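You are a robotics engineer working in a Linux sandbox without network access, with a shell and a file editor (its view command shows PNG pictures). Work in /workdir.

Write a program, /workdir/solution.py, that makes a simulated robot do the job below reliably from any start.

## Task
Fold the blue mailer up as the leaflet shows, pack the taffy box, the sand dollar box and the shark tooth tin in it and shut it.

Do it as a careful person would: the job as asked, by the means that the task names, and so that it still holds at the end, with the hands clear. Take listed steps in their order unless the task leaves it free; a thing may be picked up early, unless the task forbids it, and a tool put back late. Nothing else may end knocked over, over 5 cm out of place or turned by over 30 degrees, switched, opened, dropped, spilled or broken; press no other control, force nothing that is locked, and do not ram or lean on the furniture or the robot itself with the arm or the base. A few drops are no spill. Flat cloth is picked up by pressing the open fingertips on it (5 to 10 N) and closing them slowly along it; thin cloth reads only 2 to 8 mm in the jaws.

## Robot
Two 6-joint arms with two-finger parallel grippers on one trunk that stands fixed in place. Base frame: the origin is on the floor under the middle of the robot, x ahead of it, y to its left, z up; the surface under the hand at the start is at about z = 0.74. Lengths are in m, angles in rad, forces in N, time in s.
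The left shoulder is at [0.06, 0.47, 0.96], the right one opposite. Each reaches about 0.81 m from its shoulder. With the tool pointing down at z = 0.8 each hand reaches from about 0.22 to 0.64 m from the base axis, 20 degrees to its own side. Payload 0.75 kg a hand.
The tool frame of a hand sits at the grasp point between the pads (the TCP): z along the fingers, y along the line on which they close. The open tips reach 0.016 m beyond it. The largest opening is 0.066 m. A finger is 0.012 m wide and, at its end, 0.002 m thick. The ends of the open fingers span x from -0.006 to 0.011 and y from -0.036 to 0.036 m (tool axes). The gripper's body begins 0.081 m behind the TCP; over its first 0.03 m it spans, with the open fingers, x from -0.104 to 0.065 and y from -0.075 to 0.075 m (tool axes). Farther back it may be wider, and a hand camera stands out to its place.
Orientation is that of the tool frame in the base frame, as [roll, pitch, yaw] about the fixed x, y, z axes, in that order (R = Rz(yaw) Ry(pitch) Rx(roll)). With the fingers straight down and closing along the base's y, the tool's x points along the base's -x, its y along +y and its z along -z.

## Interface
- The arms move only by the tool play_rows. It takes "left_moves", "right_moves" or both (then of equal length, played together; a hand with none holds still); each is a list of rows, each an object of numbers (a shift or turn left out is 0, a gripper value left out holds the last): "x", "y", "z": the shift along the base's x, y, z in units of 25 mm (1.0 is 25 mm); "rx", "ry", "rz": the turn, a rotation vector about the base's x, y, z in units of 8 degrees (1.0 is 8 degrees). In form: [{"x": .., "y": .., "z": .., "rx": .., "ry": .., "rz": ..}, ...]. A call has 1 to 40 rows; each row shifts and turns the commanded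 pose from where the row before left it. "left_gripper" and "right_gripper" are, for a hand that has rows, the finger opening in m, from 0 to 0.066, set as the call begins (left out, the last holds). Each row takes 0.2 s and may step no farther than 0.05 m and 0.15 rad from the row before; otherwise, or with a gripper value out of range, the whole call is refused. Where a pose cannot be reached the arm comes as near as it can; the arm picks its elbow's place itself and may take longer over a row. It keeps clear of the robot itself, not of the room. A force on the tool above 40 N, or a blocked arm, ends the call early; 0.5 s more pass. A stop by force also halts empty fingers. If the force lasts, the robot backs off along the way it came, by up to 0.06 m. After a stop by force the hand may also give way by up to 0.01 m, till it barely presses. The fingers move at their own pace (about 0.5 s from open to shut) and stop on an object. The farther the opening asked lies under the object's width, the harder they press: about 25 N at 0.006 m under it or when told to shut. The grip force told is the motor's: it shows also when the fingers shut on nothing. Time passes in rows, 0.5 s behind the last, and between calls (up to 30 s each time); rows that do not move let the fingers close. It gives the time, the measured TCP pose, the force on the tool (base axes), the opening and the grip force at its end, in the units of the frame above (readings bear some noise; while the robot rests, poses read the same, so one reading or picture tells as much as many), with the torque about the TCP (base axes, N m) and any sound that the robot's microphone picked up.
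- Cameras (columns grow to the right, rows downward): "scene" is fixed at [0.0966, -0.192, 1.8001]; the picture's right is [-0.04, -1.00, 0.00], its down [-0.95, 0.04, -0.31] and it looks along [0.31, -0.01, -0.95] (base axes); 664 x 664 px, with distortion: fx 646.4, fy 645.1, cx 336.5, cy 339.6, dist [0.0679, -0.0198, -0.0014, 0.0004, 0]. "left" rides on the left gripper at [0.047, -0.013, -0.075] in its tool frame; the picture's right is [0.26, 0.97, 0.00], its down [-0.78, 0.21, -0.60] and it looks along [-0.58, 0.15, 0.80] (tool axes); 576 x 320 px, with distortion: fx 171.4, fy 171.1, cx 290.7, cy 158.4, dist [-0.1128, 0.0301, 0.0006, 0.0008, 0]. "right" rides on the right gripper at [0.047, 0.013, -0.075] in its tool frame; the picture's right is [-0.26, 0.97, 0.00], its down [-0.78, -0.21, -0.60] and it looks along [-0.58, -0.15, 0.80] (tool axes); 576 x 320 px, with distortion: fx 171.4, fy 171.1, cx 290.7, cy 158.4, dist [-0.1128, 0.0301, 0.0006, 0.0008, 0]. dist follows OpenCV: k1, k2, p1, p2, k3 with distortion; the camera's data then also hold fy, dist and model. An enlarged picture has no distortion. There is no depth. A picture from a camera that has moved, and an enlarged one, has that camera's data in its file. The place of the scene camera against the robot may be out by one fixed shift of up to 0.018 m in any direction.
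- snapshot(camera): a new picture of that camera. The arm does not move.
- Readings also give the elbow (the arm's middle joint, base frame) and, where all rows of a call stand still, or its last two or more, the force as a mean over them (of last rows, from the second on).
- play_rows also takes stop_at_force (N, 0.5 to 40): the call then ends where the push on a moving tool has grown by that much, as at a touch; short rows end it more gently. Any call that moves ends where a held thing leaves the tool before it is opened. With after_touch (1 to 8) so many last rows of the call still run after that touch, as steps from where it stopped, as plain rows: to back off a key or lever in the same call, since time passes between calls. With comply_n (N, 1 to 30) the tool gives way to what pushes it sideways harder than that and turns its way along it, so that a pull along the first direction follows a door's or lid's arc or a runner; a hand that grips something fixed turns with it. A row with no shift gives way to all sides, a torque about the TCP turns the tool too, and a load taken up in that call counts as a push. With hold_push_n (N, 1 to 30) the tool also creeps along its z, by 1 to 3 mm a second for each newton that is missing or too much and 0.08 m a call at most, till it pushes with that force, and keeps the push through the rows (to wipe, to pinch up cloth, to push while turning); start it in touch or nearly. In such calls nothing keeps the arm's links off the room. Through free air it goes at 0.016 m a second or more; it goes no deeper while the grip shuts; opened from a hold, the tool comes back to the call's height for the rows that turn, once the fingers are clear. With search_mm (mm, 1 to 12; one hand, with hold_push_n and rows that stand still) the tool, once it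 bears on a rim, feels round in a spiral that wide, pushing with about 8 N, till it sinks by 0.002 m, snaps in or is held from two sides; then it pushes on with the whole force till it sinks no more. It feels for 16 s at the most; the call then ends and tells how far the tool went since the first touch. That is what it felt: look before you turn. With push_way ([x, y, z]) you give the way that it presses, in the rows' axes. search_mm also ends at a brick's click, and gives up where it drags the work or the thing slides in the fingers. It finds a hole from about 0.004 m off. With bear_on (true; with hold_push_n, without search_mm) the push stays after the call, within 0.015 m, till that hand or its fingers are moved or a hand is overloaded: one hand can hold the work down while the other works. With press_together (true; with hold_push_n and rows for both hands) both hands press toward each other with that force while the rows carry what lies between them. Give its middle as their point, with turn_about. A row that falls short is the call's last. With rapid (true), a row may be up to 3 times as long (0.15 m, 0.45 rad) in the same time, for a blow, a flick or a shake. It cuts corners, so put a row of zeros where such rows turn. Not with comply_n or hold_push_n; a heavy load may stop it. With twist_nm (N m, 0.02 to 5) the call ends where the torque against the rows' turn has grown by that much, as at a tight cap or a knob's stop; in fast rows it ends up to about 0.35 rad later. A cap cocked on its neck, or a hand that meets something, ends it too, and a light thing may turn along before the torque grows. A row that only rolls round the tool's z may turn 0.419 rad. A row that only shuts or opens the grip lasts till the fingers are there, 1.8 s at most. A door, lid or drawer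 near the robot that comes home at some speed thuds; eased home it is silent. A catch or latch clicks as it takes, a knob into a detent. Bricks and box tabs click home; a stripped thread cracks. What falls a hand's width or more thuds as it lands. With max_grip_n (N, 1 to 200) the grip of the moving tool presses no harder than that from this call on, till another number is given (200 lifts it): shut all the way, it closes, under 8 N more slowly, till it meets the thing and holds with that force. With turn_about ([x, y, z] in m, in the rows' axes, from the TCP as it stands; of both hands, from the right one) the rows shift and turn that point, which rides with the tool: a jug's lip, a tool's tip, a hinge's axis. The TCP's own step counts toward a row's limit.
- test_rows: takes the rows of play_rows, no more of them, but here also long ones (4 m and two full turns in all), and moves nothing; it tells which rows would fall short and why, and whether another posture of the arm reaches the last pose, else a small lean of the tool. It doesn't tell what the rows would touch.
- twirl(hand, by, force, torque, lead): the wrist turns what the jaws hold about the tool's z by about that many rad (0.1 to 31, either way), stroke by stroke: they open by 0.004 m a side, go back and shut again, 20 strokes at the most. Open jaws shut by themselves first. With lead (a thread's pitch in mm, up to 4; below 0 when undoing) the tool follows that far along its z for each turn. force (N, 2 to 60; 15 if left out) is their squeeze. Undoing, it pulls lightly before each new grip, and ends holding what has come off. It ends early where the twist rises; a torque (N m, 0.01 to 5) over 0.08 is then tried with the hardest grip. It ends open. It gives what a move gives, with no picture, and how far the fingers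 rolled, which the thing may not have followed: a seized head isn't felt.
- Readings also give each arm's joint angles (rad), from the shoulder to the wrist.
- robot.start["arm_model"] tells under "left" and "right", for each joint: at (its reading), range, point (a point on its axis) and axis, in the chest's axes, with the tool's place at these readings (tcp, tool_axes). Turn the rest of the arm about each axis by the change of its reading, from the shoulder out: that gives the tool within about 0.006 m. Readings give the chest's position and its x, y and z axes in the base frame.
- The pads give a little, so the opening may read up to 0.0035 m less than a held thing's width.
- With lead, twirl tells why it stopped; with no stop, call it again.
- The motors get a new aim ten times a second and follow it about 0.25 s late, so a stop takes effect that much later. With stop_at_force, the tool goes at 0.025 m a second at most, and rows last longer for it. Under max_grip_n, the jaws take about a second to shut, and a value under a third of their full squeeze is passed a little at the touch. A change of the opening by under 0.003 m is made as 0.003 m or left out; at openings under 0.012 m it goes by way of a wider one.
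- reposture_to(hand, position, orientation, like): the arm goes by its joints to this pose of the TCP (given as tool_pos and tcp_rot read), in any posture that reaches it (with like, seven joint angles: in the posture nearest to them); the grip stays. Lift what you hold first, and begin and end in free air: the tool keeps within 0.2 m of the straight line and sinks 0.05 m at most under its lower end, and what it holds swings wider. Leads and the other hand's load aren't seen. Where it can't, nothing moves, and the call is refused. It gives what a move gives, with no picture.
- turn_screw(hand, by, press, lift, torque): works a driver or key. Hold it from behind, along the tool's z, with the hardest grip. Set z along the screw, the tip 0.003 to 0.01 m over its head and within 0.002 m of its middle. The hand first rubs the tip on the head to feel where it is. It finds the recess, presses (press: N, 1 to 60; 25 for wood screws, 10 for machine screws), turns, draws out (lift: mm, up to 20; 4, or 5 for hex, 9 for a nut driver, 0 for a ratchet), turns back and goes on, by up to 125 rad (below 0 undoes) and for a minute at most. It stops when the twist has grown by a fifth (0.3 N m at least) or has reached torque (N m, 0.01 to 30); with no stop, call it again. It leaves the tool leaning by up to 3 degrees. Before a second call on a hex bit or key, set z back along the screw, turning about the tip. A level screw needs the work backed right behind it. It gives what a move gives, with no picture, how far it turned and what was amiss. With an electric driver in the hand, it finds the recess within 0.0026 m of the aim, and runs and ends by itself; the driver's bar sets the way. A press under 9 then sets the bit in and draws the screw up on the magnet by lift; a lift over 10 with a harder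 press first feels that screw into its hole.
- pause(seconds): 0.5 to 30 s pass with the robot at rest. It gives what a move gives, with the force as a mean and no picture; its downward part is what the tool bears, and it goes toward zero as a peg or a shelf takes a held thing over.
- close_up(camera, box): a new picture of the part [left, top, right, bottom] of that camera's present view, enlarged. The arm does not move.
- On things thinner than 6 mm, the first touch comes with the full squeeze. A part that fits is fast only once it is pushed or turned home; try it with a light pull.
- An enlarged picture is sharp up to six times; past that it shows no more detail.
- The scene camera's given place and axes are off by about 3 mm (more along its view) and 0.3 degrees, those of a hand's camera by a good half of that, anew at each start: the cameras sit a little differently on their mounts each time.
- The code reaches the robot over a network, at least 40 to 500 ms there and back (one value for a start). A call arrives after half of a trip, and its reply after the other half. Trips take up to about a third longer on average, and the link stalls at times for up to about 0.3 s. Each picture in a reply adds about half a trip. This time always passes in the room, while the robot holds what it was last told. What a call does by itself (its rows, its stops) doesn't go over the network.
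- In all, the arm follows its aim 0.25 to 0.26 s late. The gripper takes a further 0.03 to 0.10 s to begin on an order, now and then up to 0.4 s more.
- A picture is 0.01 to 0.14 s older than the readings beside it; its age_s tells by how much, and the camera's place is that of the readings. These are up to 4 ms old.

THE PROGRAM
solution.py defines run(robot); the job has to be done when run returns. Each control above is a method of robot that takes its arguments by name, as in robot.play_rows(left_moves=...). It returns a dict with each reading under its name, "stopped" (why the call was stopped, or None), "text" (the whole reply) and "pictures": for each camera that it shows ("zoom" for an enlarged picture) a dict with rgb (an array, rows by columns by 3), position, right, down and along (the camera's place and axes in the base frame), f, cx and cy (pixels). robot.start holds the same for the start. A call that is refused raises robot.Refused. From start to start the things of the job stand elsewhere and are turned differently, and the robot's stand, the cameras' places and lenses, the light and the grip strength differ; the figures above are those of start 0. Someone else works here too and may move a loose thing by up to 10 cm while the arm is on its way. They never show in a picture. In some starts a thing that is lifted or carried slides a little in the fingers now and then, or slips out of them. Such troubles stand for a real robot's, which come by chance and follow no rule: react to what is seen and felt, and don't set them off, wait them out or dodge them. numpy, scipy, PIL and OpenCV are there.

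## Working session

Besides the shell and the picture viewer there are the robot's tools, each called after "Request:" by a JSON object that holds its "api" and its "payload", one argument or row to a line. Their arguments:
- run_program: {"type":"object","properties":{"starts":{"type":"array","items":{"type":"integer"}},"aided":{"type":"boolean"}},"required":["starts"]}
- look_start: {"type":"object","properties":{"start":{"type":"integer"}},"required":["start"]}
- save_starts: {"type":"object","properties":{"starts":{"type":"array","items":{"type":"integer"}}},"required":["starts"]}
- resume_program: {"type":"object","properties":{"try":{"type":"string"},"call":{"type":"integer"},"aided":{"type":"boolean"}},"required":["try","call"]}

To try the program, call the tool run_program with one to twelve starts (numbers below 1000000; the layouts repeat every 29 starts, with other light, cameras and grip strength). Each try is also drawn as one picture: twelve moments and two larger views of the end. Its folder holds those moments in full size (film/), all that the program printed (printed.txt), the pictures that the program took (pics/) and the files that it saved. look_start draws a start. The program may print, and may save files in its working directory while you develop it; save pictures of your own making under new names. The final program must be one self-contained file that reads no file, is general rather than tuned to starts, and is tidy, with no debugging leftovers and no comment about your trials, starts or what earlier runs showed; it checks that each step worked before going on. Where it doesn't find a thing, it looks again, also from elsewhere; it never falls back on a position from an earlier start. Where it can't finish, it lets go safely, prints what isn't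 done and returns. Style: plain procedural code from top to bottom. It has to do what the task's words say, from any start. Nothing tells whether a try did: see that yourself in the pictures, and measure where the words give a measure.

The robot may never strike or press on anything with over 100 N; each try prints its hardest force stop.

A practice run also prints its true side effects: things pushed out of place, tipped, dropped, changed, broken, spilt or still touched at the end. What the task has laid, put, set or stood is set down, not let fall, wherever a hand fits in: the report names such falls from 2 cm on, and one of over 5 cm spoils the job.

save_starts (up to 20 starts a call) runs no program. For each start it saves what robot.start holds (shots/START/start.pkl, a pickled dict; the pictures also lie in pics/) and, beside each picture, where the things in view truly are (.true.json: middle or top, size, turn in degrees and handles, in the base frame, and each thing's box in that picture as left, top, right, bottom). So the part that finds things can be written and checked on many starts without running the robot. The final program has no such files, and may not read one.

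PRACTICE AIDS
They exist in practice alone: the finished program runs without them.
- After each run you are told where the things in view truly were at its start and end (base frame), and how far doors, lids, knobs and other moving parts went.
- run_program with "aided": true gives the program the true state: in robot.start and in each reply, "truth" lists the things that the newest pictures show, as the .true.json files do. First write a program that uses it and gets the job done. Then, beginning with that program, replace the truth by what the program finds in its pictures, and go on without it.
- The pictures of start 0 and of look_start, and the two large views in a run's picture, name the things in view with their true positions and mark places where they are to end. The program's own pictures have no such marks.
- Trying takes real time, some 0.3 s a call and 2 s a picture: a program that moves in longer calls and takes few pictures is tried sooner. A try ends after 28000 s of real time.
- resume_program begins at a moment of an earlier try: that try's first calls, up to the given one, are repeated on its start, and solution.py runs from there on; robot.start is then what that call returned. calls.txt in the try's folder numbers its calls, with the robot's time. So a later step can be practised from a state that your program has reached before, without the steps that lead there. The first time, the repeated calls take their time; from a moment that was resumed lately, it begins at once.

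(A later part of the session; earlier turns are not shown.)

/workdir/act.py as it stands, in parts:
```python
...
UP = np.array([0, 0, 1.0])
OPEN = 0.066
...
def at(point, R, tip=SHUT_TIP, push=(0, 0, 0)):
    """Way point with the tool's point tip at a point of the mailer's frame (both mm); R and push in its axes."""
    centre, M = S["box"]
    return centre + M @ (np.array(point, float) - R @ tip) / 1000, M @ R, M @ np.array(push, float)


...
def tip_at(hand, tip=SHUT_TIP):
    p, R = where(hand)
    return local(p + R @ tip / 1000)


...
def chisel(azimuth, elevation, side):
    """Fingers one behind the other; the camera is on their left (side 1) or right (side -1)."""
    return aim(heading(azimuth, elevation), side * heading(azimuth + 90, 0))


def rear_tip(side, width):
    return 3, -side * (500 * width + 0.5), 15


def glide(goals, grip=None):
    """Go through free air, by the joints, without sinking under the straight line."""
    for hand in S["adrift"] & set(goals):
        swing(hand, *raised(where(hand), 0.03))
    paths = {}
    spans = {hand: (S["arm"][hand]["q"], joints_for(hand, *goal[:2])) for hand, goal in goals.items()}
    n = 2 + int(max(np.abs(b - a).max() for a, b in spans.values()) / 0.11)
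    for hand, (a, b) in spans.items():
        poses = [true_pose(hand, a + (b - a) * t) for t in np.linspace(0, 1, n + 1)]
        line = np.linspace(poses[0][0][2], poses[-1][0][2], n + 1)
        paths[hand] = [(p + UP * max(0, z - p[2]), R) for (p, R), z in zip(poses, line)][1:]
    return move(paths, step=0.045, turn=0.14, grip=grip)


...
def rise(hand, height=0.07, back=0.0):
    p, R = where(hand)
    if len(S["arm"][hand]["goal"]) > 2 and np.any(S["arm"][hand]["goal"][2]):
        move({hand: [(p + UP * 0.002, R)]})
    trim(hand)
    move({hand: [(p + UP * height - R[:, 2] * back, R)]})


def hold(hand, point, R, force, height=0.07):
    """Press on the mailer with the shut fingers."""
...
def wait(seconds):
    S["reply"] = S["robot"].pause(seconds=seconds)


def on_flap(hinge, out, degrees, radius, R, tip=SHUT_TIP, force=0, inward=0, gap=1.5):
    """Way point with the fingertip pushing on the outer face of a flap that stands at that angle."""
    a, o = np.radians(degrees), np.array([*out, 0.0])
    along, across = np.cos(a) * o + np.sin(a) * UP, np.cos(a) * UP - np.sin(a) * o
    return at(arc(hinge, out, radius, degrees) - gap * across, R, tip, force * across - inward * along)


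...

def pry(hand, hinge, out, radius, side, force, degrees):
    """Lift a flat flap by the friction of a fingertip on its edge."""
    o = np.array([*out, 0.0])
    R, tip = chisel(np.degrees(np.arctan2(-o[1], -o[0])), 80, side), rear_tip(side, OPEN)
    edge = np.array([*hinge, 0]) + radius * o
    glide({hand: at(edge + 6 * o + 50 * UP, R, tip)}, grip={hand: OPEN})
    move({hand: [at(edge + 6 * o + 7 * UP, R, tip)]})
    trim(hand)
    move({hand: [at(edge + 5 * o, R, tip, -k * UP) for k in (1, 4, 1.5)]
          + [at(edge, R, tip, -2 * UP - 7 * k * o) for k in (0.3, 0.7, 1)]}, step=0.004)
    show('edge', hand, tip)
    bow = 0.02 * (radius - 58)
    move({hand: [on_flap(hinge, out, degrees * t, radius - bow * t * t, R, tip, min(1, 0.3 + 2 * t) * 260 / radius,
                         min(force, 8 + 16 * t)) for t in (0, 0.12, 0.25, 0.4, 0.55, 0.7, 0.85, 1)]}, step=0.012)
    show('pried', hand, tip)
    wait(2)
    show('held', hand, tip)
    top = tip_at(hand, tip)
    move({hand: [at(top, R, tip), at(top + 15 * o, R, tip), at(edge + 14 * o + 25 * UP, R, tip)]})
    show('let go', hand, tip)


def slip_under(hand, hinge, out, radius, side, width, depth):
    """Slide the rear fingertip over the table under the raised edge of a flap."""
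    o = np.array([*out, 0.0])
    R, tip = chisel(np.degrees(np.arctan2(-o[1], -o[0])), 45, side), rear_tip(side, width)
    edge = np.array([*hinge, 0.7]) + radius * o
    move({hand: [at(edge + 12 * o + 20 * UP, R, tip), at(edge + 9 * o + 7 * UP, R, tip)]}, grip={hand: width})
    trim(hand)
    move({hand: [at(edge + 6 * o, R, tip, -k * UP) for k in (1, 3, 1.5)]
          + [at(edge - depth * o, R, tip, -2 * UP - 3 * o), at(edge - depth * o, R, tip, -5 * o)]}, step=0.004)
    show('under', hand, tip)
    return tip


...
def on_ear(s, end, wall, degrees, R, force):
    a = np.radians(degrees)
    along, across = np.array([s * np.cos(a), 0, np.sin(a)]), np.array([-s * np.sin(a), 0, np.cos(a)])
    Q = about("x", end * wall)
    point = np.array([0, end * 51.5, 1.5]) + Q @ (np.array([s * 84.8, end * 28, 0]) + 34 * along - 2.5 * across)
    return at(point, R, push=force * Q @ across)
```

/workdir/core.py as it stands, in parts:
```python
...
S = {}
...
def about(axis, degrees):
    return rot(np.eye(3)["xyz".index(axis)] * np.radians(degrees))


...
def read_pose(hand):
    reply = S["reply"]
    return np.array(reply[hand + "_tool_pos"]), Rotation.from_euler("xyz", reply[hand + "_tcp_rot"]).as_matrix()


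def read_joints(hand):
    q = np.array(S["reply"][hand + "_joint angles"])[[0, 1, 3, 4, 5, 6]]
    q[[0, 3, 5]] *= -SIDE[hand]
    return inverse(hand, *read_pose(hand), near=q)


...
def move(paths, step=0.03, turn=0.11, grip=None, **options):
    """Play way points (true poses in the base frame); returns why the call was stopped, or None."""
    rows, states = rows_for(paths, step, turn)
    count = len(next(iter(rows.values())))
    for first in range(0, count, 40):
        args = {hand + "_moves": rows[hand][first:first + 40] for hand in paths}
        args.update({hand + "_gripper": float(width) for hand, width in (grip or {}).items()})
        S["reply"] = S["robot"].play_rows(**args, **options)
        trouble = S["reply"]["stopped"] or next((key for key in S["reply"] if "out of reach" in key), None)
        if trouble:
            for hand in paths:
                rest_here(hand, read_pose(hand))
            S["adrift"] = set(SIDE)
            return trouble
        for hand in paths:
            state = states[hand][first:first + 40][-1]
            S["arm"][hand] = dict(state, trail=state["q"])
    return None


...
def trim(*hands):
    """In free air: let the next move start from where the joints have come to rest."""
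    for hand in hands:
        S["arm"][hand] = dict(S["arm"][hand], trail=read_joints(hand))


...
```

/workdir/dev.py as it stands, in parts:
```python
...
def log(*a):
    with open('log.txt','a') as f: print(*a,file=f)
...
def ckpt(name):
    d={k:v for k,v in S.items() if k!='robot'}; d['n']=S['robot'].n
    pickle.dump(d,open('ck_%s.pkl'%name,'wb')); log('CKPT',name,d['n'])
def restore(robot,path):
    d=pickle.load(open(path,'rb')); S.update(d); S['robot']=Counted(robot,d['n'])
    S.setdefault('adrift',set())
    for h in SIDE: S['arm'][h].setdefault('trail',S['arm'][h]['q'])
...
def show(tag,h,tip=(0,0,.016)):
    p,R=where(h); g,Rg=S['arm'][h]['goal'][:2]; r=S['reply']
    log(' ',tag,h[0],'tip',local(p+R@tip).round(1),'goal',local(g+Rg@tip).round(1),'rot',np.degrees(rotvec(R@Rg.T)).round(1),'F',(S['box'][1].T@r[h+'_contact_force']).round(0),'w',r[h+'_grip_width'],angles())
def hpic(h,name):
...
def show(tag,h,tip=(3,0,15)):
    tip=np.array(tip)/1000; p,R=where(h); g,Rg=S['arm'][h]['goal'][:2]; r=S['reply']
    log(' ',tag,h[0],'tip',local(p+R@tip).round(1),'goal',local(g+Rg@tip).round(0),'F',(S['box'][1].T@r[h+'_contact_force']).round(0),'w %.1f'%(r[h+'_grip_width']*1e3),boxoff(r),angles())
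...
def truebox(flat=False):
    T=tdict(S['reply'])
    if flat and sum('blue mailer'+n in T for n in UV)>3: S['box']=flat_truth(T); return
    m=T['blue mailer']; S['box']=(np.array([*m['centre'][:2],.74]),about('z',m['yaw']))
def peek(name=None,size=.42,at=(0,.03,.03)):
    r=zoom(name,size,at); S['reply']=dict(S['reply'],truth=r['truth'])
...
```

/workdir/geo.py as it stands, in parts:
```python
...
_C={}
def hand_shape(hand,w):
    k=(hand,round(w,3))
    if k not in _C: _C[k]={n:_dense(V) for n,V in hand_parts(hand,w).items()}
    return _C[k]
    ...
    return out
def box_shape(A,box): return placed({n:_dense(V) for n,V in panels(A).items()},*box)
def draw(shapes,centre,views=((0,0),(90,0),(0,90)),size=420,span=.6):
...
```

```bash
cd /workdir && ./V 3 400
```

```text
  hold r tip [-40.8  -3.7   2.5] goal [-42.  -3.   3.] F [-4.  2. 19.] w 0.0 box(-0 0 1 y0 t0) B=76 F=83 Lid=-20 lFE=-7.2 rFE=-7.2
None box d(-0 0 1) yaw 0 tilt 0 B=76 F=83 Lid=-20 lBE=-1 lFE=-7 rBE=-1 rFE=-7
  ear35 l tip [-112.9  -41.2   31.5] goal [-114.  -37.   31.] F [ -8. -11.   6.] w 0.0 box(0 0 1 y-1 t0) B=76 F=96 Lid=-20 lFE=24 rFE=-7.2
  ear75 l tip [-90.1 -39.1  29.7] goal [-96. -23.  33.] F [-11. -14.   6.] w 0.0 box(6 5 1 y-4 t0) B=76 F=96 Lid=-20 lFE=24 rFE=-7.2
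  ear115 l tip [-74.6 -33.9  28.4] goal [-73. -23.  33.] F [-16. -15.   9.] w 0.0 box(12 11 1 y-7 t0) B=75 F=96 Lid=-20 lFE=24 rFE=-7.2
  ear152 l tip [-55.3 -46.9  28.3] goal [-56. -37.  31.] F [-8. -8.  5.] w 0.0 box(12 11 1 y-7 t0) B=75 F=99 Lid=-20 lFE=16 rFE=-7.2
  held r tip [-29.   11.4   2.5] goal [-42.  -3.   3.] F [ 2.  4. 25.] w 0.0 box(12 11 1 y-7 t0) B=75 F=99 Lid=-20 lFE=16 rFE=-7.2
ear box d(12 11 1) yaw -7 tilt 0 B=75 F=99 Lid=-20 lBE=-1 lT=1 rBE=-1 rFE=-7
  back l tip [-103.6  -28.6   31.6] goal [-104.  -27.   33.] F [ 6.  6. -9.] w 0.0 box(12 11 1 y-8 t0) B=75 F=88 Lid=-20 rFE=-7.2
None box d(12 11 1) yaw -8 tilt 0 B=75 F=88 Lid=-20 lBE=-1 lFE=11 lT=1 rFE=-7
  ear35 l tip [-111.5   36.5   30.3] goal [-114.   42.   33.] F [ 3. 13. -9.] w 0.0 box(0 0 1 y0 t0) B=89 F=84 Lid=-20 lBE=41 lFE=9.3 rFE=-7.2
  ear75 l tip [-91.5  22.2  35.3] goal [-96.  27.  37.] F [ 4. 10. -8.] w 0.0 box(0 0 1 y0 t0) B=82 F=84 Lid=-20 lBE=82 lFE=9.3 rFE=-7.2
  ear115 l tip [-70.8  25.2  35.9] goal [-73.  28.  37.] F [1. 3. 0.] w 0.0 box(0 0 1 y0 t0) B=71 F=84 Lid=-20 lBE=115 lFE=9.3 rFE=-7.2
  ear152 l tip [-57.6  41.8  33.3] goal [-56.  41.  33.] F [-7. -7.  5.] w 0.0 box(0 0 1 y0 t0) B=62 F=84 Lid=-20 lBE=146 lFE=9.3 rFE=-7.2
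  held r tip [-40.8  -5.6   2.6] goal [-51. -21.   3.] F [ 1.  4. 25.] w 0.0 box(0 0 1 y0 t0) B=61 F=84 Lid=-20 lBE=148 lFE=9.3 rFE=-7.2
ear box d(0 0 1) yaw 0 tilt 0 B=61 F=84 Lid=-20 lBE=148 lFE=9 rBE=-1 rFE=-7
  back l tip [-105.    30.    33.9] goal [-104.   31.   36.] F [-3. -9.  5.] w 0.0 box(0 0 1 y0 t0) B=61 F=84 Lid=-20 lBE=85 lFE=9.3 rFE=-7.2
  hold l tip [41.8 -4.3  3. ] goal [42. -3.  3.] F [10. 11. 22.] w 0.0 box(1 0 1 y1 t0) B=61 F=84 Lid=-20 lBE=85 lFE=9.3 rFE=-7.2
None box d(1 0 1) yaw 1 tilt 0 B=61 F=84 Lid=-20 lBE=85 lFE=9 rBE=-1 rFE=-7
  ear35 r tip [113.8 -36.3  33.3] goal [114. -37.  31.] F [ 7. -8.  5.] w 0.0 box(0 0 1 y0 t0) B=61 F=95 Lid=-20 lBE=85 lFE=9.3 rFE=33
  ear75 r tip [ 94.3 -22.1  35.4] goal [ 96. -23.  33.] F [ 7. -6.  4.] w 0.0 box(0 0 1 y0 t0) B=61 F=92 Lid=-20 lBE=85 lFE=9.3 rFE=75
  ear115 r tip [ 71.1 -24.1  34.5] goal [ 73. -23.  33.] F [ 8. -4.  5.] w 0.0 box(0 0 1 y0 t0) B=61 F=77 Lid=-20 lBE=85 lFE=9.3 rFE=115
  ear152 r tip [ 55.3 -40.9  31.5] goal [ 56. -36.  31.] F [ 6. -5.  5.] w 0.0 box(0 0 1 y0 t0) B=61 F=69 Lid=-20 lBE=85 lFE=9.3 rFE=154
  held l tip [40.5 -5.3  3. ] goal [41. -4.  3.] F [ 6.  7. 21.] w 0.0 box(0 0 1 y0 t0) B=61 F=69 Lid=-20 lBE=85 lFE=9.3 rFE=154
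  back r tip [105.3 -24.6  31.6] goal [104. -26.  32.] F [-5.  6. -8.] w 0.0 box(0 0 1 y0 t0) B=61 F=69 Lid=-20 lBE=85 lFE=9.3 rFE=89
None box d(0 0 1) yaw 0 tilt 0 B=61 F=69 Lid=-20 lBE=85 rBE=-1 rFE=89
  ear35 r tip [112.   45.2  33. ] goal [114.  50.  34.] F [ -4.   8. -10.] w 0.0 box(0 0 1 y0 t0) B=72 F=69 Lid=-20 lBE=85 rBE=42 rFE=89
  ear75 r tip [94.5 34.5 41.5] goal [96. 37. 42.] F [-4.  8. -9.] w 0.0 box(0 0 1 y0 t0) B=71 F=69 Lid=-20 lBE=85 rBE=75 rFE=89
  ear115 r tip [72.5 36.7 42.7] goal [73. 37. 41.] F [ 7. -6.  5.] w 0.0 box(0 0 1 y0 t0) B=66 F=69 Lid=-20 lBE=85 rBE=114 rFE=89
  ear152 r tip [58.8 51.5 35.7] goal [56. 49. 35.] F [ 8. -5.  5.] w 0.0 box(0 0 1 y0 t0) B=56 F=69 Lid=-20 lBE=85 rBE=150 rFE=89
  held l tip [40.  -5.5  3.1] goal [41. -4.  3.] F [ 3.  4. 22.] w 0.0 box(0 0 1 y0 t0) B=56 F=69 Lid=-20 lBE=85 rBE=152 rFE=89
  back r tip [105.7  40.9  39.5] goal [104.  40.  40.] F [ 2. -3. -1.] w 0.0 box(0 0 1 y0 t0) B=59 F=69 Lid=-20 lBE=85 rBE=88 rFE=89
ears box d(0 0 1) yaw 0 tilt 0 B=59 F=69 Lid=-20 lBE=85 lFE=9 rBE=87 rFE=89
CKPT E 236
```

```bash
cd /workdir
python3 - <<'E'
s=open('act.py').read()
s=s.replace("np.array([s * 84.8, end * 28, 0]) + 34 * along","np.array([s * 84.8, end * 14, 0]) + 36 * along")
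open('act.py','w').write(s)
open('e13.py','w').write('''def on_inner(s, roll, radius, R, tip, force, v=0):
    top, a = np.radians(min(roll, 90)), np.radians(roll)
    along, across = np.array([-s * np.sin(a), 0, np.cos(a)]), np.array([-s * np.cos(a), 0, -np.sin(a)])
    hinge = np.array([s * (88.3 - 6.8 * np.sin(top)), v, 59.5 + 6.8 * np.cos(top)])
    return at(hinge + radius * along - 2 * across, R, tip, force * across)
def ears():
    for s,W,H in ((-1,'left','right'),(1,'right','left')):
        az=90+90*s
        if s>0: rise(W,.1)
        if s<0: rise(W,.04)
        glide({W:at((170*s,0,90),chisel(az,45,s))},grip={W:0})
        hold(H,(38*s,-3,3),about('x',6)@chisel(az+180,60,s),17,.08); show('hold',H)
        for end,k in ((-1,'F'),(1,'B')):
            wall=82; E=lambda b:about('x',12)@chisel(az-s*end*np.interp(b,(60,150),(0,15)),46,s)
            first=on_ear(s,end,wall,-30,E(0),0)
            move({W:[at((160*s,0,35),E(0)),at((155*s,end*75,25),E(0)),first]}); trim(W)
            for bs in ((-5,15,35),(55,75,95,115,135,152)):
                move({W:[on_ear(s,end,wall,b,E(b),np.interp(b,(-5,15),(0,3))) for b in bs]},step=.012); show('ear%d'%bs[-1],W)
            wait(3)
            move({W:[on_ear(s,end,wall,b,E(b),0) for b in (130,105,80,60)]},step=.02); show('back',W)
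        move({W:[at((160*s,20,70),E(0))]})
        if s<0: rise(H,.1)
    peek('ears',.4); truebox(True); ckpt('E')
def run(robot):
    restore(robot,'/workdir/runs/034_start219/ck_PB.pkl'); S['reply']=robot.start
    ears()
    s,W,H=1,'right','left'; az=180
    rise(H,.01); hold(H,(-15*s,-5,3),about('x',6)@chisel(az+180,66,s),17,.02); show('hold',H); peek(None); truebox(True)
    hg,out=(88.3*s,-22),(s,0); side=-s; E=lambda el:chisel(az,el,side)
    pry(W,hg,out,120.5,side,6,24); tip=slip_under(W,hg,out,120.5,side,.036,10)
    move({W:[on_flap(hg,out,b,r,E(el),tip,2,1) for b,r,el in ((8,108,45),(20,106,42),(35,104,40),(50,104,40),(65,104,45),(80,104,50),(97,104,55))]},step=.02); show('up',W,tip); wait(2); peek('up',.35,(.05,0,.05)); ckpt('O')
    move({W:[on_flap(hg,out,b,r,E(el),tip) for b,r,el in ((80,106,50),(60,108,45),(45,112,42),(38,140,42))]}); show('off',W,tip)
    w=.048; tip=rear_tip(-side,w); E=lambda el:chisel(az,el,side)
    move({W:[at((205*s,0,70),E(50),tip),at((160*s,0,62),E(50),tip)]},grip={W:w}); trim(W); show('pre',W,tip); peek('pre',.35,(.05,0,.05)); ckpt('O2')
''')
E
./mk core.py dev.py see.py geo.py act.py items.py e13.py
```

```text
(no output)
```

Request:
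{"api": "resume_program", "payload": {
  "try": "034_start219",
  "call": 187,
  "aided": true
}}

```text
start 219: the program ran to its end; ended at 434 s after 55 calls; force stops 0; side effects: shore mailer is still touched; picture: runs/036_start219/film.png
truly, at the start (base frame, m): blue mailer middle [0.371, -0.011, 0.741], turned -85.0 degrees; taffy box middle [0.487, 0.23, 0.748], turned 107.0 degrees; blue mailer inside top [0.375, -0.011, 0.743], turned -85.0 degrees; sand dollar box middle [0.391, -0.309, 0.748], turned -140.0 degrees; shark tooth tin middle [0.523, -0.211, 0.748], turned 101.0 degrees; blue mailer left wall top middle [0.359, 0.138, 0.741], turned to -0.0 degrees (shut 90.0, open 0.0); blue mailer left outer wall middle [0.362, 0.106, 0.741], turned to -0.0 degrees (shut 90.0, open 0.0); blue mailer left back ear middle [0.441, 0.103, 0.741], turned to 0.0 degrees (shut 90.0, open 0.0); blue mailer left inner wall middle [0.356, 0.17, 0.741], turned to -0.0 degrees (shut 90.0, open 0.0); blue mailer left front ear middle [0.284, 0.089, 0.741], turned to -0.0 degrees (shut 90.0, open 0.0); blue mailer left lid wing middle [0.522, 0.1, 0.741], turned to 0.0 degrees (shut 90.0, open 0.0); blue mailer back wall middle [0.452, -0.004, 0.741], turned to -0.0 degrees (shut 90.0, open 0.0); blue mailer front wall middle [0.292, -0.018, 0.741], turned to 0.0 degrees (shut 90.0, open 0.0); blue mailer lid middle [0.53, 0.002, 0.741], turned to -0.0 degrees (shut 90.0, open 0.0); blue mailer right front ear middle [0.302, -0.125, 0.741], turned to -0.0 degrees (shut 90.0, open 0.0); blue mailer right wall top middle [0.384, -0.16, 0.741], turned to -0.0 degrees (shut 90.0, open 0.0)
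truly, at the end (base frame, m): blue mailer middle [0.382, 0.003, 0.741], turned -91.0 degrees; taffy box middle [0.42, 0.422, 0.748], turned 90.0 degrees; blue mailer inside top [0.386, 0.003, 0.743], turned -91.0 degrees; sand dollar box middle [0.343, -0.431, 0.748], turned -180.0 degrees; shark tooth tin middle [0.459, -0.432, 0.748], turned 75.0 degrees; blue mailer front wall middle [0.323, 0.004, 0.769], turned to 75.4 degrees (shut 90.0, open 0.0); blue mailer left front ear middle [0.347, 0.091, 0.774], turned to 81.7 degrees (shut 90.0, open 0.0); blue mailer back wall middle [0.445, 0.002, 0.769], turned to 68.0 degrees (shut 90.0, open 0.0); blue mailer right inner wall middle [0.379, -0.179, 0.743], turned to 0.1 degrees (shut 90.0, open 0.0); blue mailer left back ear middle [0.425, 0.088, 0.775], turned to 87.2 degrees (shut 90.0, open 0.0); blue mailer right wall top middle [0.38, -0.147, 0.743], turned to -0.1 degrees (shut 90.0, open 0.0); blue mailer left outer wall middle [0.384, 0.12, 0.742], turned to 0.2 degrees (shut 90.0, open 0.0); blue mailer right outer wall middle [0.38, -0.115, 0.742], turned to 0.9 degrees (shut 90.0, open 0.0); blue mailer right front ear middle [0.344, -0.08, 0.774], turned to 95.0 degrees (shut 90.0, open 0.0); blue mailer right back ear middle [0.422, -0.084, 0.775], turned to 87.7 degrees (shut 90.0, open 0.0); blue mailer left wall top middle [0.385, 0.153, 0.742], turned to 0.2 degrees (shut 90.0, open 0.0)
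truly, parts that move: blue mailer left wall top turns from 90 (shut) to 0 (open) degrees: -0 at the start, -0 to 0.2 on the way, 0.2 at the end; blue mailer left outer wall turns from 90 (shut) to 0 (open) degrees: -0 at the start, -0 to 0.3 on the way, 0.2 at the end; blue mailer left back ear turns from 90 (shut) to 0 (open) degrees: 0 at the start, -0.7 to 153.6 on the way, 87.2 at the end; blue mailer left inner wall turns from 90 (shut) to 0 (open) degrees: -0 at the start, -0 to -0 on the way, -0 at the end; blue mailer left front ear turns from 90 (shut) to 0 (open) degrees: -0 at the start, -7.2 to 166.9 on the way, 81.7 at the end; blue mailer left lid wing turns from 90 (shut) to 0 (open) degrees: 0 at the start, 0 to 0 on the way, 0 at the end; blue mailer back wall turns from 90 (shut) to 0 (open) degrees: -0 at the start, -0 to 81.7 on the way, 68 at the end; blue mailer front wall turns from 90 (shut) to 0 (open) degrees: 0 at the start, 0 to 89.7 on the way, 75.4 at the end
```

```bash
cd /workdir && ./V 3 400
```

```text
  hold r tip [-37.7  -3.    2.7] goal [-38.  -3.   3.] F [-4.  3. 19.] w 0.0 box(-0 0 1 y0 t0) B=77 F=83 Lid=-20 lFE=-7.2 rFE=-7.2
  ear35 l tip [-114.6  -32.2   20.4] goal [-116.  -35.   18.] F [-6. -7.  5.] w 0.0 box(1 0 1 y0 t0) B=76 F=90 Lid=-20 lFE=41 rFE=-7.2
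  ear152 l tip [-52.9 -40.3  17.9] goal [-54. -35.  18.] F [-6. -6.  5.] w 0.0 box(1 0 1 y0 t0) B=76 F=76 Lid=-20 lFE=167 rFE=-7.2
  back l tip [-104.7  -24.8   18. ] goal [-105.  -24.   20.] F [ 5.  7. -8.] w 0.0 box(1 0 1 y0 t0) B=76 F=76 Lid=-20 lFE=96 rFE=-7.2
  ear35 l tip [-113.6   30.8   16.6] goal [-116.   35.   18.] F [ 4.  9. -9.] w 0.0 box(1 0 1 y-1 t0) B=80 F=76 Lid=-20 lBE=46 lFE=96 rFE=-7.2
  ear152 l tip [-55.5  36.   18.8] goal [-54.  35.  18.] F [-7. -6.  6.] w 0.0 box(1 0 1 y-1 t0) B=69 F=76 Lid=-20 lBE=152 lFE=96 rFE=-7.2
  back l tip [-105.6   22.5   17.3] goal [-105.   24.   20.] F [-0. -2. -7.] w 0.0 box(1 0 1 y-1 t0) B=69 F=76 Lid=-20 lBE=87 lFE=96 rFE=-7.2
  hold l tip [38.8 -3.9  3.3] goal [38. -3.  3.] F [ 8.  6. 19.] w 0.0 box(3 0 1 y0 t0) B=69 F=76 Lid=-20 lBE=87 lFE=90 rFE=-7.2
  ear35 r tip [114.3 -31.7  21.3] goal [116. -35.  18.] F [ 5. -6.  5.] w 0.0 box(2 1 1 y-1 t0) B=69 F=79 Lid=-20 lBE=87 lFE=90 rFE=46
  ear152 r tip [ 51.7 -39.3  19. ] goal [ 54. -35.  18.] F [ 8. -6.  5.] w 0.0 box(2 1 1 y-1 t0) B=69 F=75 Lid=-20 lBE=87 lFE=90 rFE=166
  back r tip [104.4 -23.6  19. ] goal [105. -24.  20.] F [-6.  6. -9.] w 0.0 box(2 1 1 y-1 t0) B=69 F=75 Lid=-20 lBE=87 lFE=90 rFE=95
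  ear35 r tip [113.3  31.1  17.8] goal [116.  35.  18.] F [-5. 10. -9.] w 0.0 box(1 0 1 y-1 t0) B=82 F=75 Lid=-20 lBE=87 lFE=90 rBE=48 rFE=95
  ear152 r tip [56.4 38.1 20.3] goal [54. 35. 18.] F [ 7. -5.  6.] w 0.0 box(1 0 1 y-1 t0) B=68 F=75 Lid=-20 lBE=87 lFE=90 rBE=152 rFE=95
  back r tip [105.2  24.5  19.5] goal [105.  24.  20.] F [ 0. -1. -6.] w 0.0 box(1 0 1 y-1 t0) B=68 F=75 Lid=-20 lBE=87 lFE=90 rBE=88 rFE=95
ears box d(1 0 1) yaw -1 tilt 0 B=68 F=75 Lid=-20 lBE=87 lFE=90 rBE=88 rFE=95
CKPT E 222
  hold l tip [-14.6  -5.7   3.3] goal [-15.  -5.   3.] F [ 0. -0. 20.] w 0.0 box(-0 1 1 y-0 t0) B=68 F=75 lBE=87 lFE=82 rBE=88 rFE=95
None box d(-0 1 1) yaw -0 tilt 0 B=68 F=75 lBE=87 lFE=82 rBE=88 rFE=95
  edge r tip [207.4 -22.1   0.5] goal [209. -22.   0.] F [12. -7.  1.] w 65.9 box(0 -0 1 y-0 t0) B=68 F=75 lBE=87 lFE=82 rBE=88 rFE=95
  pried r tip [193.6 -21.8  51.1] goal [198. -22.  49.] F [ 4.  1. -6.] w 65.9 box(-1 -0 1 y-0 t0) B=68 F=75 lBE=87 lFE=82 rBE=88 rFE=95 rI=13 rO=12 rT=14
  held r tip [192.9 -21.7  51.9] goal [198. -22.  49.] F [ 3.  0. -6.] w 65.9 box(-1 -0 1 y-0 t0) B=68 F=75 lBE=87 lFE=82 rBE=88 rFE=95 rI=14 rO=12 rT=14
  let go r tip [221.5 -22.2  26.4] goal [223. -22.  25.] F [-0.  0.  4.] w 65.8 box(-1 -0 1 y-0 t0) B=68 F=75 lBE=87 lFE=82 rBE=88 rFE=95
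  SHORT call 235 right row 3 (row 3: joint 6 at its end (1 is at the shoulder); short by 0.006 m and 0.07 rad)
  SHORT call 236 right row 1 (row 1: joint 6 at its end (1 is at the shoulder); short by 0.005 m and 0.052 rad)
  under r tip [212.7 -22.3  25.9] goal [213. -22.  26.] F [-7.  8. -6.] w 35.8 box(-1 -0 1 y-0 t0) B=68 F=75 lBE=87 lFE=82 rBE=88 rFE=95
  SHORT call 237 right row 1 (row 1: joint 6 at its end (1 is at the shoulder); short by 0.002 m and 0.087 rad)
  up r tip [211.6 -22.5  26.6] goal [212. -22.  27.] F [-5.  8. -5.] w 35.8 box(-1 -0 1 y-0 t0) B=68 F=75 lBE=87 lFE=82 rBE=88 rFE=95
up box d(-1 -0 1) yaw -0 tilt 0 B=68 F=75 lBE=87 lFE=82 rBE=88 rFE=95 rO=1
CKPT O 239
  SHORT call 240 right row 2 (row 2: joint 6 at its end (1 is at the shoulder); short by 0.015 m and 0.052 rad)
  off r tip [180.  -15.6  59.5] goal [180. -16.  59.] F [-1. -0. -8.] w 35.8 box(-1 -0 1 y-0 t0) B=68 F=75 lBE=87 lFE=82 rBE=88 rFE=95
  SHORT call 241 right row 1 (row 1: joint 6 at its end (1 is at the shoulder); short by 0.023 m and 0.07 rad)
  pre r tip [140.2 -15.2  81.9] goal [140. -15.  82.] F [-2.  1. -6.] w 47.8 box(-1 -0 1 y-0 t0) B=68 F=75 lBE=87 lFE=82 rBE=88 rFE=95
pre box d(-1 -0 1) yaw -0 tilt 0 B=68 F=75 lBE=87 lFE=82 rBE=88 rFE=95 rO=1
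CKPT O2 242
```

```bash
cd /workdir && cat > dry.py <<'E'
# dry run of solution.py on an ideal robot: reports joint limits, reach, hand-to-hand gaps.  usage: python3 dry.py [ckpt]
import sys,os,pickle,numpy as np
os.makedirs('/tmp/dry',exist_ok=True); src=open('/workdir/solution.py').read(); geo=open('/workdir/geo.py').read(); os.chdir('/tmp/dry'); open('log.txt','w').close()
G={}; exec(src,G)
if 'hand_shape' not in G: exec(geo,G)
from scipy.spatial.transform import Rotation
class Fake:
    Refused=RuntimeError
    def __init__(s): s.start={}; s.ready=False; s.t=0; s.n=0
    def init(s,S):
        s.S=S; s.cmd={h:S['arm'][h]['command'] for h in G['SIDE']}; s.q={h:S['arm'][h]['q'].copy() for h in G['SIDE']}; s.base=dict(S['reply']); s.w={h:s.base[h+'_grip_width'] for h in G['SIDE']}; s.start=s.reply()
    def reply(s):
        r=dict(s.base,stopped=None)
        for h,sg in G['SIDE'].items():
            p,R=G['forward'](h,s.q[h]); q=s.q[h].copy(); q[[0,3,5]]*=-sg
            r[h+'_tool_pos']=p; r[h+'_tcp_rot']=Rotation.from_matrix(R).as_euler('xyz'); r[h+'_joint angles']=np.insert(q,2,0); r[h+'_grip_width']=s.w[h]
        return r
    def check(s,bad,hs):
        for h in hs:
            q=s.q[h]; p,R=s.cmd[h]; d=np.linalg.norm(p-.2*R[:,2]-G['shoulder'](h))
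            for i in range(6):
                if not G['Q_LOW'][i]+.1<q[i]<G['Q_HIGH'][i]-.1: bad[h[0]+' q%d'%(i+1)]=int(np.degrees(q[i]))
            if abs(q[4])<.2: bad[h[0]+' q5~0']=int(np.degrees(q[4]))
            if d>.592: bad[h[0]+' reach']=round(d,3)
        P={h:G['true_pose'](h,s.q[h]) for h in G['SIDE']}; sh={h:G['placed'](G['hand_shape'](h,s.w[h]),*P[h]) for h in P}
        if np.linalg.norm(P['left'][0]-P['right'][0])<.3:
            g=G['gap'](*sh.values())
            if g[0]*1e3<bad.get('gap',(8,))[0]: bad['gap']=(int(g[0]*1e3),g[1])
        for h in hs:
            X=np.concatenate([x for n,(x,e) in sh[h].items() if n[0]!='f'])
            if X[:,2].min()<.748: bad[h[0]+' low']=int((X[:,2].min()-.74)*1e3)
            if X[:,0].min()<.18 and abs(P[h][0][1])<.3: bad[h[0]+' xmin']=int(X[:,0].min()*1e3)
            if s.S.get('dryA'):
                g=G['gap']({k:v for k,v in sh[h].items() if k[0]!='f'},G['box_shape'](s.S['dryA'],s.S['box']))
                if g[0]*1e3<bad.get(h[0]+' box',(4,))[0]: bad[h[0]+' box']=(int(g[0]*1e3),g[1])
    def play_rows(s,**k):
        hs=[h for h in G['SIDE'] if h+'_moves' in k]; bad={}; n=len(k[hs[0]+'_moves']); s.t+=.2*n+.7; s.n+=1
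        for h in hs: s.w[h]=k.get(h+'_gripper',s.w[h])
        for i in range(n):
            for h in hs:
                r=k[h+'_moves'][i]; p,R=s.cmd[h]; s.cmd[h]=p+.025*np.array([r.get(a,0) for a in 'xyz']),G['rot'](np.radians(8)*np.array([r.get('r'+a,0) for a in 'xyz']))@R
                s.q[h]=G['inverse'](h,*s.cmd[h],near=s.q[h])
            s.check(bad,hs)
        for h in hs:
            a=s.S['arm'][h]; s.q[h]=s.q[h]+G['lag'](h,s.q[h],np.zeros(6))
        if bad:
            import traceback; st=[f.name+':'+str(f.lineno) for f in traceback.extract_stack() if f.name not in('<module>','play_rows','g','move')]
            print(s.n,st[-2:],bad)
        return s.reply()
    def reposture_to(s,hand,position,orientation,like):
        s.cmd[hand]=np.array(position),Rotation.from_euler('xyz',orientation).as_matrix(); s.q[hand]=G['inverse'](hand,*s.cmd[hand]); s.t+=3; return s.reply()
    def pause(s,seconds): s.t+=seconds; return s.reply()
    def close_up(s,**k): return dict(truth=s.base.get('truth',[]),pictures={'zoom':{'rgb':np.zeros((4,4,3),np.uint8)}})
F=Fake(); r0=G['restore']
def restore(robot,path): r0(robot,path); robot.init(G['S'])
G['restore']=restore; G['truebox']=lambda *a,**k:None
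G['run'](F); print('dry: calls',F.n,'time %.0f'%F.t)
E
python3 - <<'E'
s=open('act.py').read()
old=s[s.index('def pry('):s.index('def slip_under')]
new='''def pry(hand, hinge, out, radius, side, force, degrees, bow):
    """Lift a flat flap by the friction of a fingertip on its edge."""
    o = np.array([*out, 0.0])
    R, tip = chisel(np.degrees(np.arctan2(-o[1], -o[0])), 80, side), rear_tip(side, OPEN)
    edge = np.array([*hinge, 0]) + radius * o
    glide({hand: at(edge + 6 * o + 50 * UP, R, tip)}, grip={hand: OPEN})
    move({hand: [at(edge + 6 * o + 7 * UP, R, tip)]})
    trim(hand)
    move({hand: [at(edge + 5 * o, R, tip, -k * UP) for k in (1, 4, 1.5)]
          + [at(edge, R, tip, -2 * UP - 7 * k * o) for k in (0.3, 0.7, 1)]}, step=0.004)
    show('edge', hand, tip)
    move({hand: [on_flap(hinge, out, degrees * t, radius - bow * t * t, R, tip, min(1, 0.3 + 2 * t) * 260 / radius,
                         min(force, 8 + 16 * t)) for t in (0, 0.12, 0.25, 0.4, 0.55, 0.7, 0.85, 1)]}, step=0.012)
    show('pried', hand, tip)
    wait(2)
    top = tip_at(hand, tip)
    move({hand: [at(top, R, tip), at(top + 15 * o, R, tip), at(edge + 14 * o + 25 * UP, R, tip)]})
    show('let go', hand, tip)


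'''
open('act.py','w').write(s.replace(old,new))
s=open('e13.py').read()
head=s[:s.index('def run(')]
open('e14.py','w').write(head+'''def run(robot):
    restore(robot,'/workdir/runs/036_start219/ck_E.pkl'); S['reply']=robot.start; S['dryA']=dict(F=80,B=82,Lid=-20,lFE=88,lBE=88,rFE=88,rBE=88)
    s,W,H=1,'right','left'; az=180
    rise(H,.01); hold(H,(-15*s,-5,3),about('x',6)@chisel(az+180,66,s),17,.02); show('hold',H); peek(None); truebox(True)
    hg,out=(88.3*s,-22),(s,0); side=s; E=lambda el:chisel(az,el,side)
    pry(W,hg,out,120.5,side,5,37,9); tip=slip_under(W,hg,out,120.5,side,.036,12)
    move({W:[on_flap(hg,out,b,r,E(el),tip,2,0) for b,r,el in ((8,106,45),(20,102,42),(35,100,40),(50,100,40),(65,100,45),(80,100,50),(104,100,55))]},step=.02); show('up',W,tip); wait(2); peek('up',.35,(.05,0,.05)); ckpt('O')
    move({W:[on_flap(hg,out,b,r,E(el),tip) for b,r,el in ((80,106,50),(60,108,45),(45,112,42),(38,140,42))]}); show('off',W,tip)
    w=.048; tip=rear_tip(-side,w)
    move({W:[at((205*s,0,70),E(50),tip),at((170*s,0,62),E(50),tip)]},grip={W:w}); trim(W); show('pre',W,tip); peek('pre',.35,(.05,0,.05)); ckpt('O2')
''')
E
./mk core.py dev.py see.py geo.py act.py items.py e14.py; time python3 dry.py
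```

```text
1 ['run:735', 'rise:519'] {'l box': (-11, 'rail/lFE')}
2 ['run:735', 'rise:521'] {'l box': (-4, 'rail/lFE')}
5 ['run:735', 'hold:530'] {'l box': (-1, 'cam/lBE')}
dry: calls 15 time 33
real	0m2.666s
user	0m1.521s
sys	0m0.195s
```

Request:
{"api": "resume_program", "payload": {
  "try": "036_start219",
  "call": 222,
  "aided": true
}}

```text
start 219: the program ran to its end; ended at 437 s after 20 calls; force stops 1, the hardest at 40 N; side effects: shore mailer left front ear is still touched; picture: runs/037_start219/film.png
truly, at the start (base frame, m): blue mailer middle [0.371, -0.011, 0.741], turned -85.0 degrees; taffy box middle [0.487, 0.23, 0.748], turned 107.0 degrees; blue mailer inside top [0.375, -0.011, 0.743], turned -85.0 degrees; sand dollar box middle [0.391, -0.309, 0.748], turned -140.0 degrees; shark tooth tin middle [0.523, -0.211, 0.748], turned 101.0 degrees; blue mailer left wall top middle [0.359, 0.138, 0.741], turned to -0.0 degrees (shut 90.0, open 0.0); blue mailer left outer wall middle [0.362, 0.106, 0.741], turned to -0.0 degrees (shut 90.0, open 0.0); blue mailer left back ear middle [0.441, 0.103, 0.741], turned to 0.0 degrees (shut 90.0, open 0.0); blue mailer left inner wall middle [0.356, 0.17, 0.741], turned to -0.0 degrees (shut 90.0, open 0.0); blue mailer left front ear middle [0.284, 0.089, 0.741], turned to -0.0 degrees (shut 90.0, open 0.0); blue mailer left lid wing middle [0.522, 0.1, 0.741], turned to 0.0 degrees (shut 90.0, open 0.0); blue mailer back wall middle [0.452, -0.004, 0.741], turned to -0.0 degrees (shut 90.0, open 0.0); blue mailer front wall middle [0.292, -0.018, 0.741], turned to 0.0 degrees (shut 90.0, open 0.0); blue mailer lid middle [0.53, 0.002, 0.741], turned to -0.0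 degrees (shut 90.0, open 0.0); blue mailer right front ear middle [0.302, -0.125, 0.741], turned to -0.0 degrees (shut 90.0, open 0.0); blue mailer right wall top middle [0.384, -0.16, 0.741], turned to -0.0 degrees (shut 90.0, open 0.0)
truly, at the end (base frame, m): blue mailer middle [0.384, 0.022, 0.741], turned -93.0 degrees; taffy box middle [0.42, 0.422, 0.748], turned 90.0 degrees; blue mailer inside top [0.388, 0.021, 0.743], turned -93.0 degrees; sand dollar box middle [0.343, -0.431, 0.748], turned -180.0 degrees; shark tooth tin middle [0.459, -0.432, 0.748], turned 75.0 degrees; blue mailer front wall middle [0.325, 0.024, 0.769], turned to 75.9 degrees (shut 90.0, open 0.0); blue mailer right inner wall middle [0.376, -0.131, 0.808], turned to 1.3 degrees (shut 90.0, open 0.0); blue mailer back wall middle [0.446, 0.019, 0.769], turned to 68.1 degrees (shut 90.0, open 0.0); blue mailer right front ear middle [0.343, -0.06, 0.774], turned to 94.9 degrees (shut 90.0, open 0.0); blue mailer left front ear middle [0.351, 0.11, 0.774], turned to 85.9 degrees (shut 90.0, open 0.0); blue mailer right wall top middle [0.377, -0.112, 0.783], turned to 9.4 degrees (shut 90.0, open 0.0); blue mailer left back ear middle [0.429, 0.106, 0.775], turned to 87.1 degrees (shut 90.0, open 0.0); blue mailer right back ear middle [0.421, -0.066, 0.775], turned to 87.6 degrees (shut 90.0, open 0.0); blue mailer right outer wall middle [0.378, -0.088, 0.761], turned to 42.2 degrees (shut 90.0, open 0.0); blue mailer left outer wall middle [0.389, 0.139, 0.742], turned to 0.2 degrees (shut 90.0, open 0.0); blue mailer lid middle [0.49, 0.017, 0.832], turned to -20.5 degrees (shut 90.0, open 0.0)
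truly, parts that move: blue mailer left wall top turns from 90 (shut) to 0 (open) degrees: -0 at the start, -0 to 0.2 on the way, 0.2 at the end; blue mailer left outer wall turns from 90 (shut) to 0 (open) degrees: -0 at the start, -0 to 0.3 on the way, 0.2 at the end; blue mailer left back ear turns from 90 (shut) to 0 (open) degrees: 0 at the start, -0.7 to 153.6 on the way, 87.1 at the end; blue mailer left inner wall turns from 90 (shut) to 0 (open) degrees: -0 at the start, -0 to -0 on the way, -0 at the end; blue mailer left front ear turns from 90 (shut) to 0 (open) degrees: -0 at the start, -7.2 to 166.9 on the way, 85.9 at the end; blue mailer left lid wing turns from 90 (shut) to 0 (open) degrees: 0 at the start, 0 to 0 on the way, 0 at the end; blue mailer back wall turns from 90 (shut) to 0 (open) degrees: -0 at the start, -0 to 81.7 on the way, 68.1 at the end; blue mailer front wall turns from 90 (shut) to 0 (open) degrees: 0 at the start, 0 to 89.7 on the way, 75.9 at the end
```

```bash
cd /workdir && ./V 2 500
```

```text
  hold l tip [-13.7  -5.6   3.4] goal [-15.  -5.   3.] F [ 7.  7. 20.] w 0.0 box(-1 -0 1 y-0 t0) B=68 F=75 lBE=87 lFE=81 rBE=88 rFE=95
None box d(-1 -0 1) yaw -0 tilt 0 B=68 F=75 lBE=87 lFE=81 rBE=88 rFE=95
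  edge r tip [207.2 -22.2   0.9] goal [209. -22.   0.] F [11. -4.  2.] w 65.9 box(-1 -0 1 y0 t0) B=68 F=75 lBE=87 lFE=81 rBE=88 rFE=95
  pried r tip [169.1 -25.6  70.1] goal [178. -22.  67.] F [ 1.  1. -7.] w 65.8 box(-1 -0 1 y0 t0) B=68 F=75 lBE=87 lFE=81 rBE=88 rFE=95 rI=-1.6 rT=6.1
  let go r tip [221.9 -21.4  26.1] goal [223. -22.  25.] F [-1.  2.  4.] w 65.8 box(-1 -0 1 y0 t0) B=68 F=75 lBE=87 lFE=81 rBE=88 rFE=95 rI=-1.6 rT=6.1
  STOP call 236 stopped in row 10 (right hand): the force on the tool passed its limit at 40 N (the readings are from after th
  under r tip [205.8 -18.1   1.3] goal [206. -18.   1.] F [-5.  4. -3.] w 35.4 box(-1 -0 1 y0 t0) B=68 F=75 lBE=87 lFE=81 rBE=88 rFE=95 rT=8.1
  up r tip [ 69.6 -19.1 103.6] goal [ 66. -22.  99.] F [ 8. -8.  2.] w 35.8 box(-16 1 2 y-2 t0) B=68 F=76 lBE=87 lFE=82 rBE=88 rFE=95 rI=6.7 rO=81 rT=18
up box d(-18 2 2) yaw -2 tilt 0 B=68 F=76 lBE=87 lFE=85 rBE=88 rFE=95 rI=6 rO=81 rT=17
CKPT O 239
  off r tip [203.6 -16.5  91.8] goal [200. -22.  87.] F [-5.  8. -7.] w 35.8 box(-19 2 1 y-2 t0) B=68 F=76 Lid=-20 lBE=87 lFE=86 rBE=88 rFE=95 rI=1.3 rO=42 rT=9.4
  pre r tip [175.2   5.4  67.6] goal [170.   0.  62.] F [ 4. -6.  5.] w 47.8 box(-19 2 1 y-2 t0) B=68 F=76 Lid=-20 lBE=87 lFE=86 rBE=88 rFE=95 rI=1.3 rO=42 rT=9.4
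pre box d(-19 2 1) yaw -2 tilt 0 B=68 F=76 Lid=-20 lBE=87 lFE=86 rBE=88 rFE=95 rI=1 rO=42 rT=9
CKPT O2 242
```

View /workdir/m0.png

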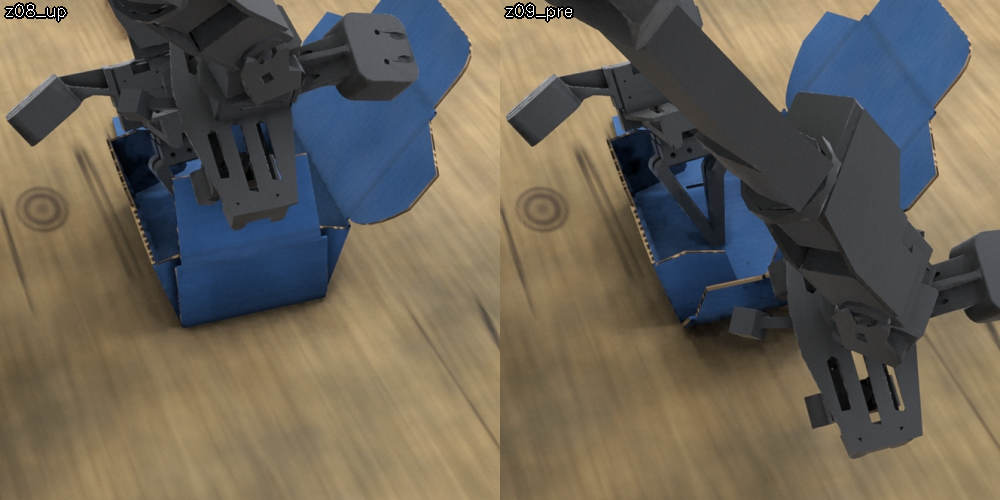

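```bash
cd /workdir && grep -n -E '^\s*23[3-7]' runs/037_start219/calls.txt | cut -c1-600; tail -5 runs/037_start219/printed.txt | cut -c1-600; ls runs/037_start219/film
```

```text
233:233 420.4 s pause
234:234 422.1 s play_rows
235:235 424.1 s play_rows
236:236 426.8 s play_rows
237:237 430.2 s play_rows
00_313s.png
01_330s.png
02_330s.png
03_349s.png
04_349s.png
05_374s.png
06_374s.png
07_396s.png
08_396s.png
09_418s.png
10_418s.png
11_437s.png
```

```bash
cd /workdir
python3 - <<'E'
s=open('e14.py').read()
head=s[:s.index('def run(')]
open('e15.py','w').write(head+'''def run(robot):
    restore(robot,'/workdir/runs/036_start219/ck_E.pkl'); S['reply']=robot.start; S['dryA']=dict(F=80,B=82,Lid=-20,lFE=88,lBE=88,rFE=88,rBE=88)
    s,W,H=1,'right','left'; az=180
    rise(H,.01); hold(H,(-15*s,-5,3),about('x',6)@chisel(az+180,66,s),17,.02); show('hold',H); peek(None); truebox(True)
    hg,out=(88.3*s,-22),(s,0); side=s; E=lambda el:chisel(az,el,side)
    pry(W,(146.3*s,-22),out,62.5,side,9,45,.5)
    tip=rear_tip(side,.036)
    move({W:[at((225*s,-22,20),E(45),tip),at((218*s,-22,7),E(45),tip)]},grip={W:.036}); trim(W)
    for u,w in ((213,3),(207,3),(201,3),(196,5)):
        move({W:[at((u*s,-22,w),E(45),tip)]},step=.004); show('under',W,tip)
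    move({W:[on_flap(hg,out,b,r,E(el),tip,2,0) for b,r,el in ((8,106,45),(20,102,42),(35,100,40),(50,100,40),(65,100,45),(80,100,50),(104,100,55))]},step=.02); show('up',W,tip); wait(2); ckpt('O')
    move({W:[on_flap(hg,out,b,r,E(el),tip) for b,r,el in ((80,106,50),(60,108,45),(45,112,42),(38,140,42))]}); show('off',W,tip)
    w=.048; tip=rear_tip(-side,w)
    move({W:[at((205*s,0,70),E(50),tip),at((170*s,0,62),E(50),tip)]},grip={W:w}); trim(W); show('pre',W,tip); ckpt('O2')
    move({W:[on_flap((88.3*s,0),out,b,100,E(50),tip,2) for b in (55,70,85)]}); show('o85',W,tip)
    for roll,r,el in ((20,36,50),(45,36,55),(65,36,60),(85,36,66)):
        move({W:[on_inner(s,roll,r,E(el),tip,4.5)]},step=.015); show('roll%d'%roll,W,tip)
    peek('roll',.3,(.05,0,.05)); ckpt('R')
    rise(H,.05,.1); show('alone',W,tip)
    for roll,r,el in ((100,36,78),(112,39,90),(122,43,90),(130,48,90)):
        move({W:[on_inner(s,roll,r,E(el),tip,4.5)]},step=.015); show('roll%d'%roll,W,tip)
    peek('roll',.3,(.05,0,.05)); ckpt('R2')
    move({W:[at((u*s,0,w_),E(90),(3,0,15),-2*UP) for u,w_ in ((70,27),(76,25),(82,22),(85,20),(85,18),(85,18))]},grip={W:0},max_grip_n=24); show('pinch',W); log(S['reply']['text'][-300:])
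    peek('pinch',.3,(.05,0,.05))
    move({W:[at((85*s,0,18),E(90))]*2+[at((85*s,0,90),E(90))]},grip={W:.03},max_grip_n=200); show('open',W); peek('open',.3,(.05,0,.05)); ckpt('S1')
''')
s=open('act.py').read()
s=s.replace('''    move({hand: [on_flap(hinge, out, degrees * t, radius - bow * t * t, R, tip, min(1, 0.3 + 2 * t) * 260 / radius,
                         min(force, 8 + 16 * t)) for t in (0, 0.12, 0.25, 0.4, 0.55, 0.7, 0.85, 1)]}, step=0.012)
    show('pried', hand, tip)
''','''    for ts in ((0, 0.12, 0.25, 0.4), (0.55, 0.7), (0.85, 1)):
      move({hand: [on_flap(hinge, out, degrees * t, radius - bow * t * t, R, tip, min(1, 0.3 + 2 * t) * 20 * force / radius,
                         min(force, 8 + 16 * t)) for t in ts]}, step=0.012)
      show('pried', hand, tip)
''')
open('act.py','w').write(s)
E
./mk core.py dev.py see.py geo.py act.py items.py e15.py; python3 dry.py
```

```text
1 ['run:736', 'rise:519'] {'l box': (-11, 'rail/lFE')}
2 ['run:736', 'rise:521'] {'l box': (-4, 'rail/lFE')}
5 ['run:736', 'hold:530'] {'l box': (-1, 'cam/lBE')}
26 ['run:751', 'rise:519'] {'l box': (-6, 'cam/lBE')}
28 ['run:753'] {'r box': (0, 'dummy/Tuck')}
29 ['run:753'] {'r box': (-1, 'dummy/Tuck')}
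30 ['run:753'] {'r box': (-6, 'dummy/Tuck')}
31 ['run:753'] {'r box': (-9, 'dummy/rW')}
32 ['run:755'] {'r box': (-8, 'dummy/rW')}
33 ['run:757'] {'r box': (-5, 'dummy/Lid')}
dry: calls 33 time 52
```

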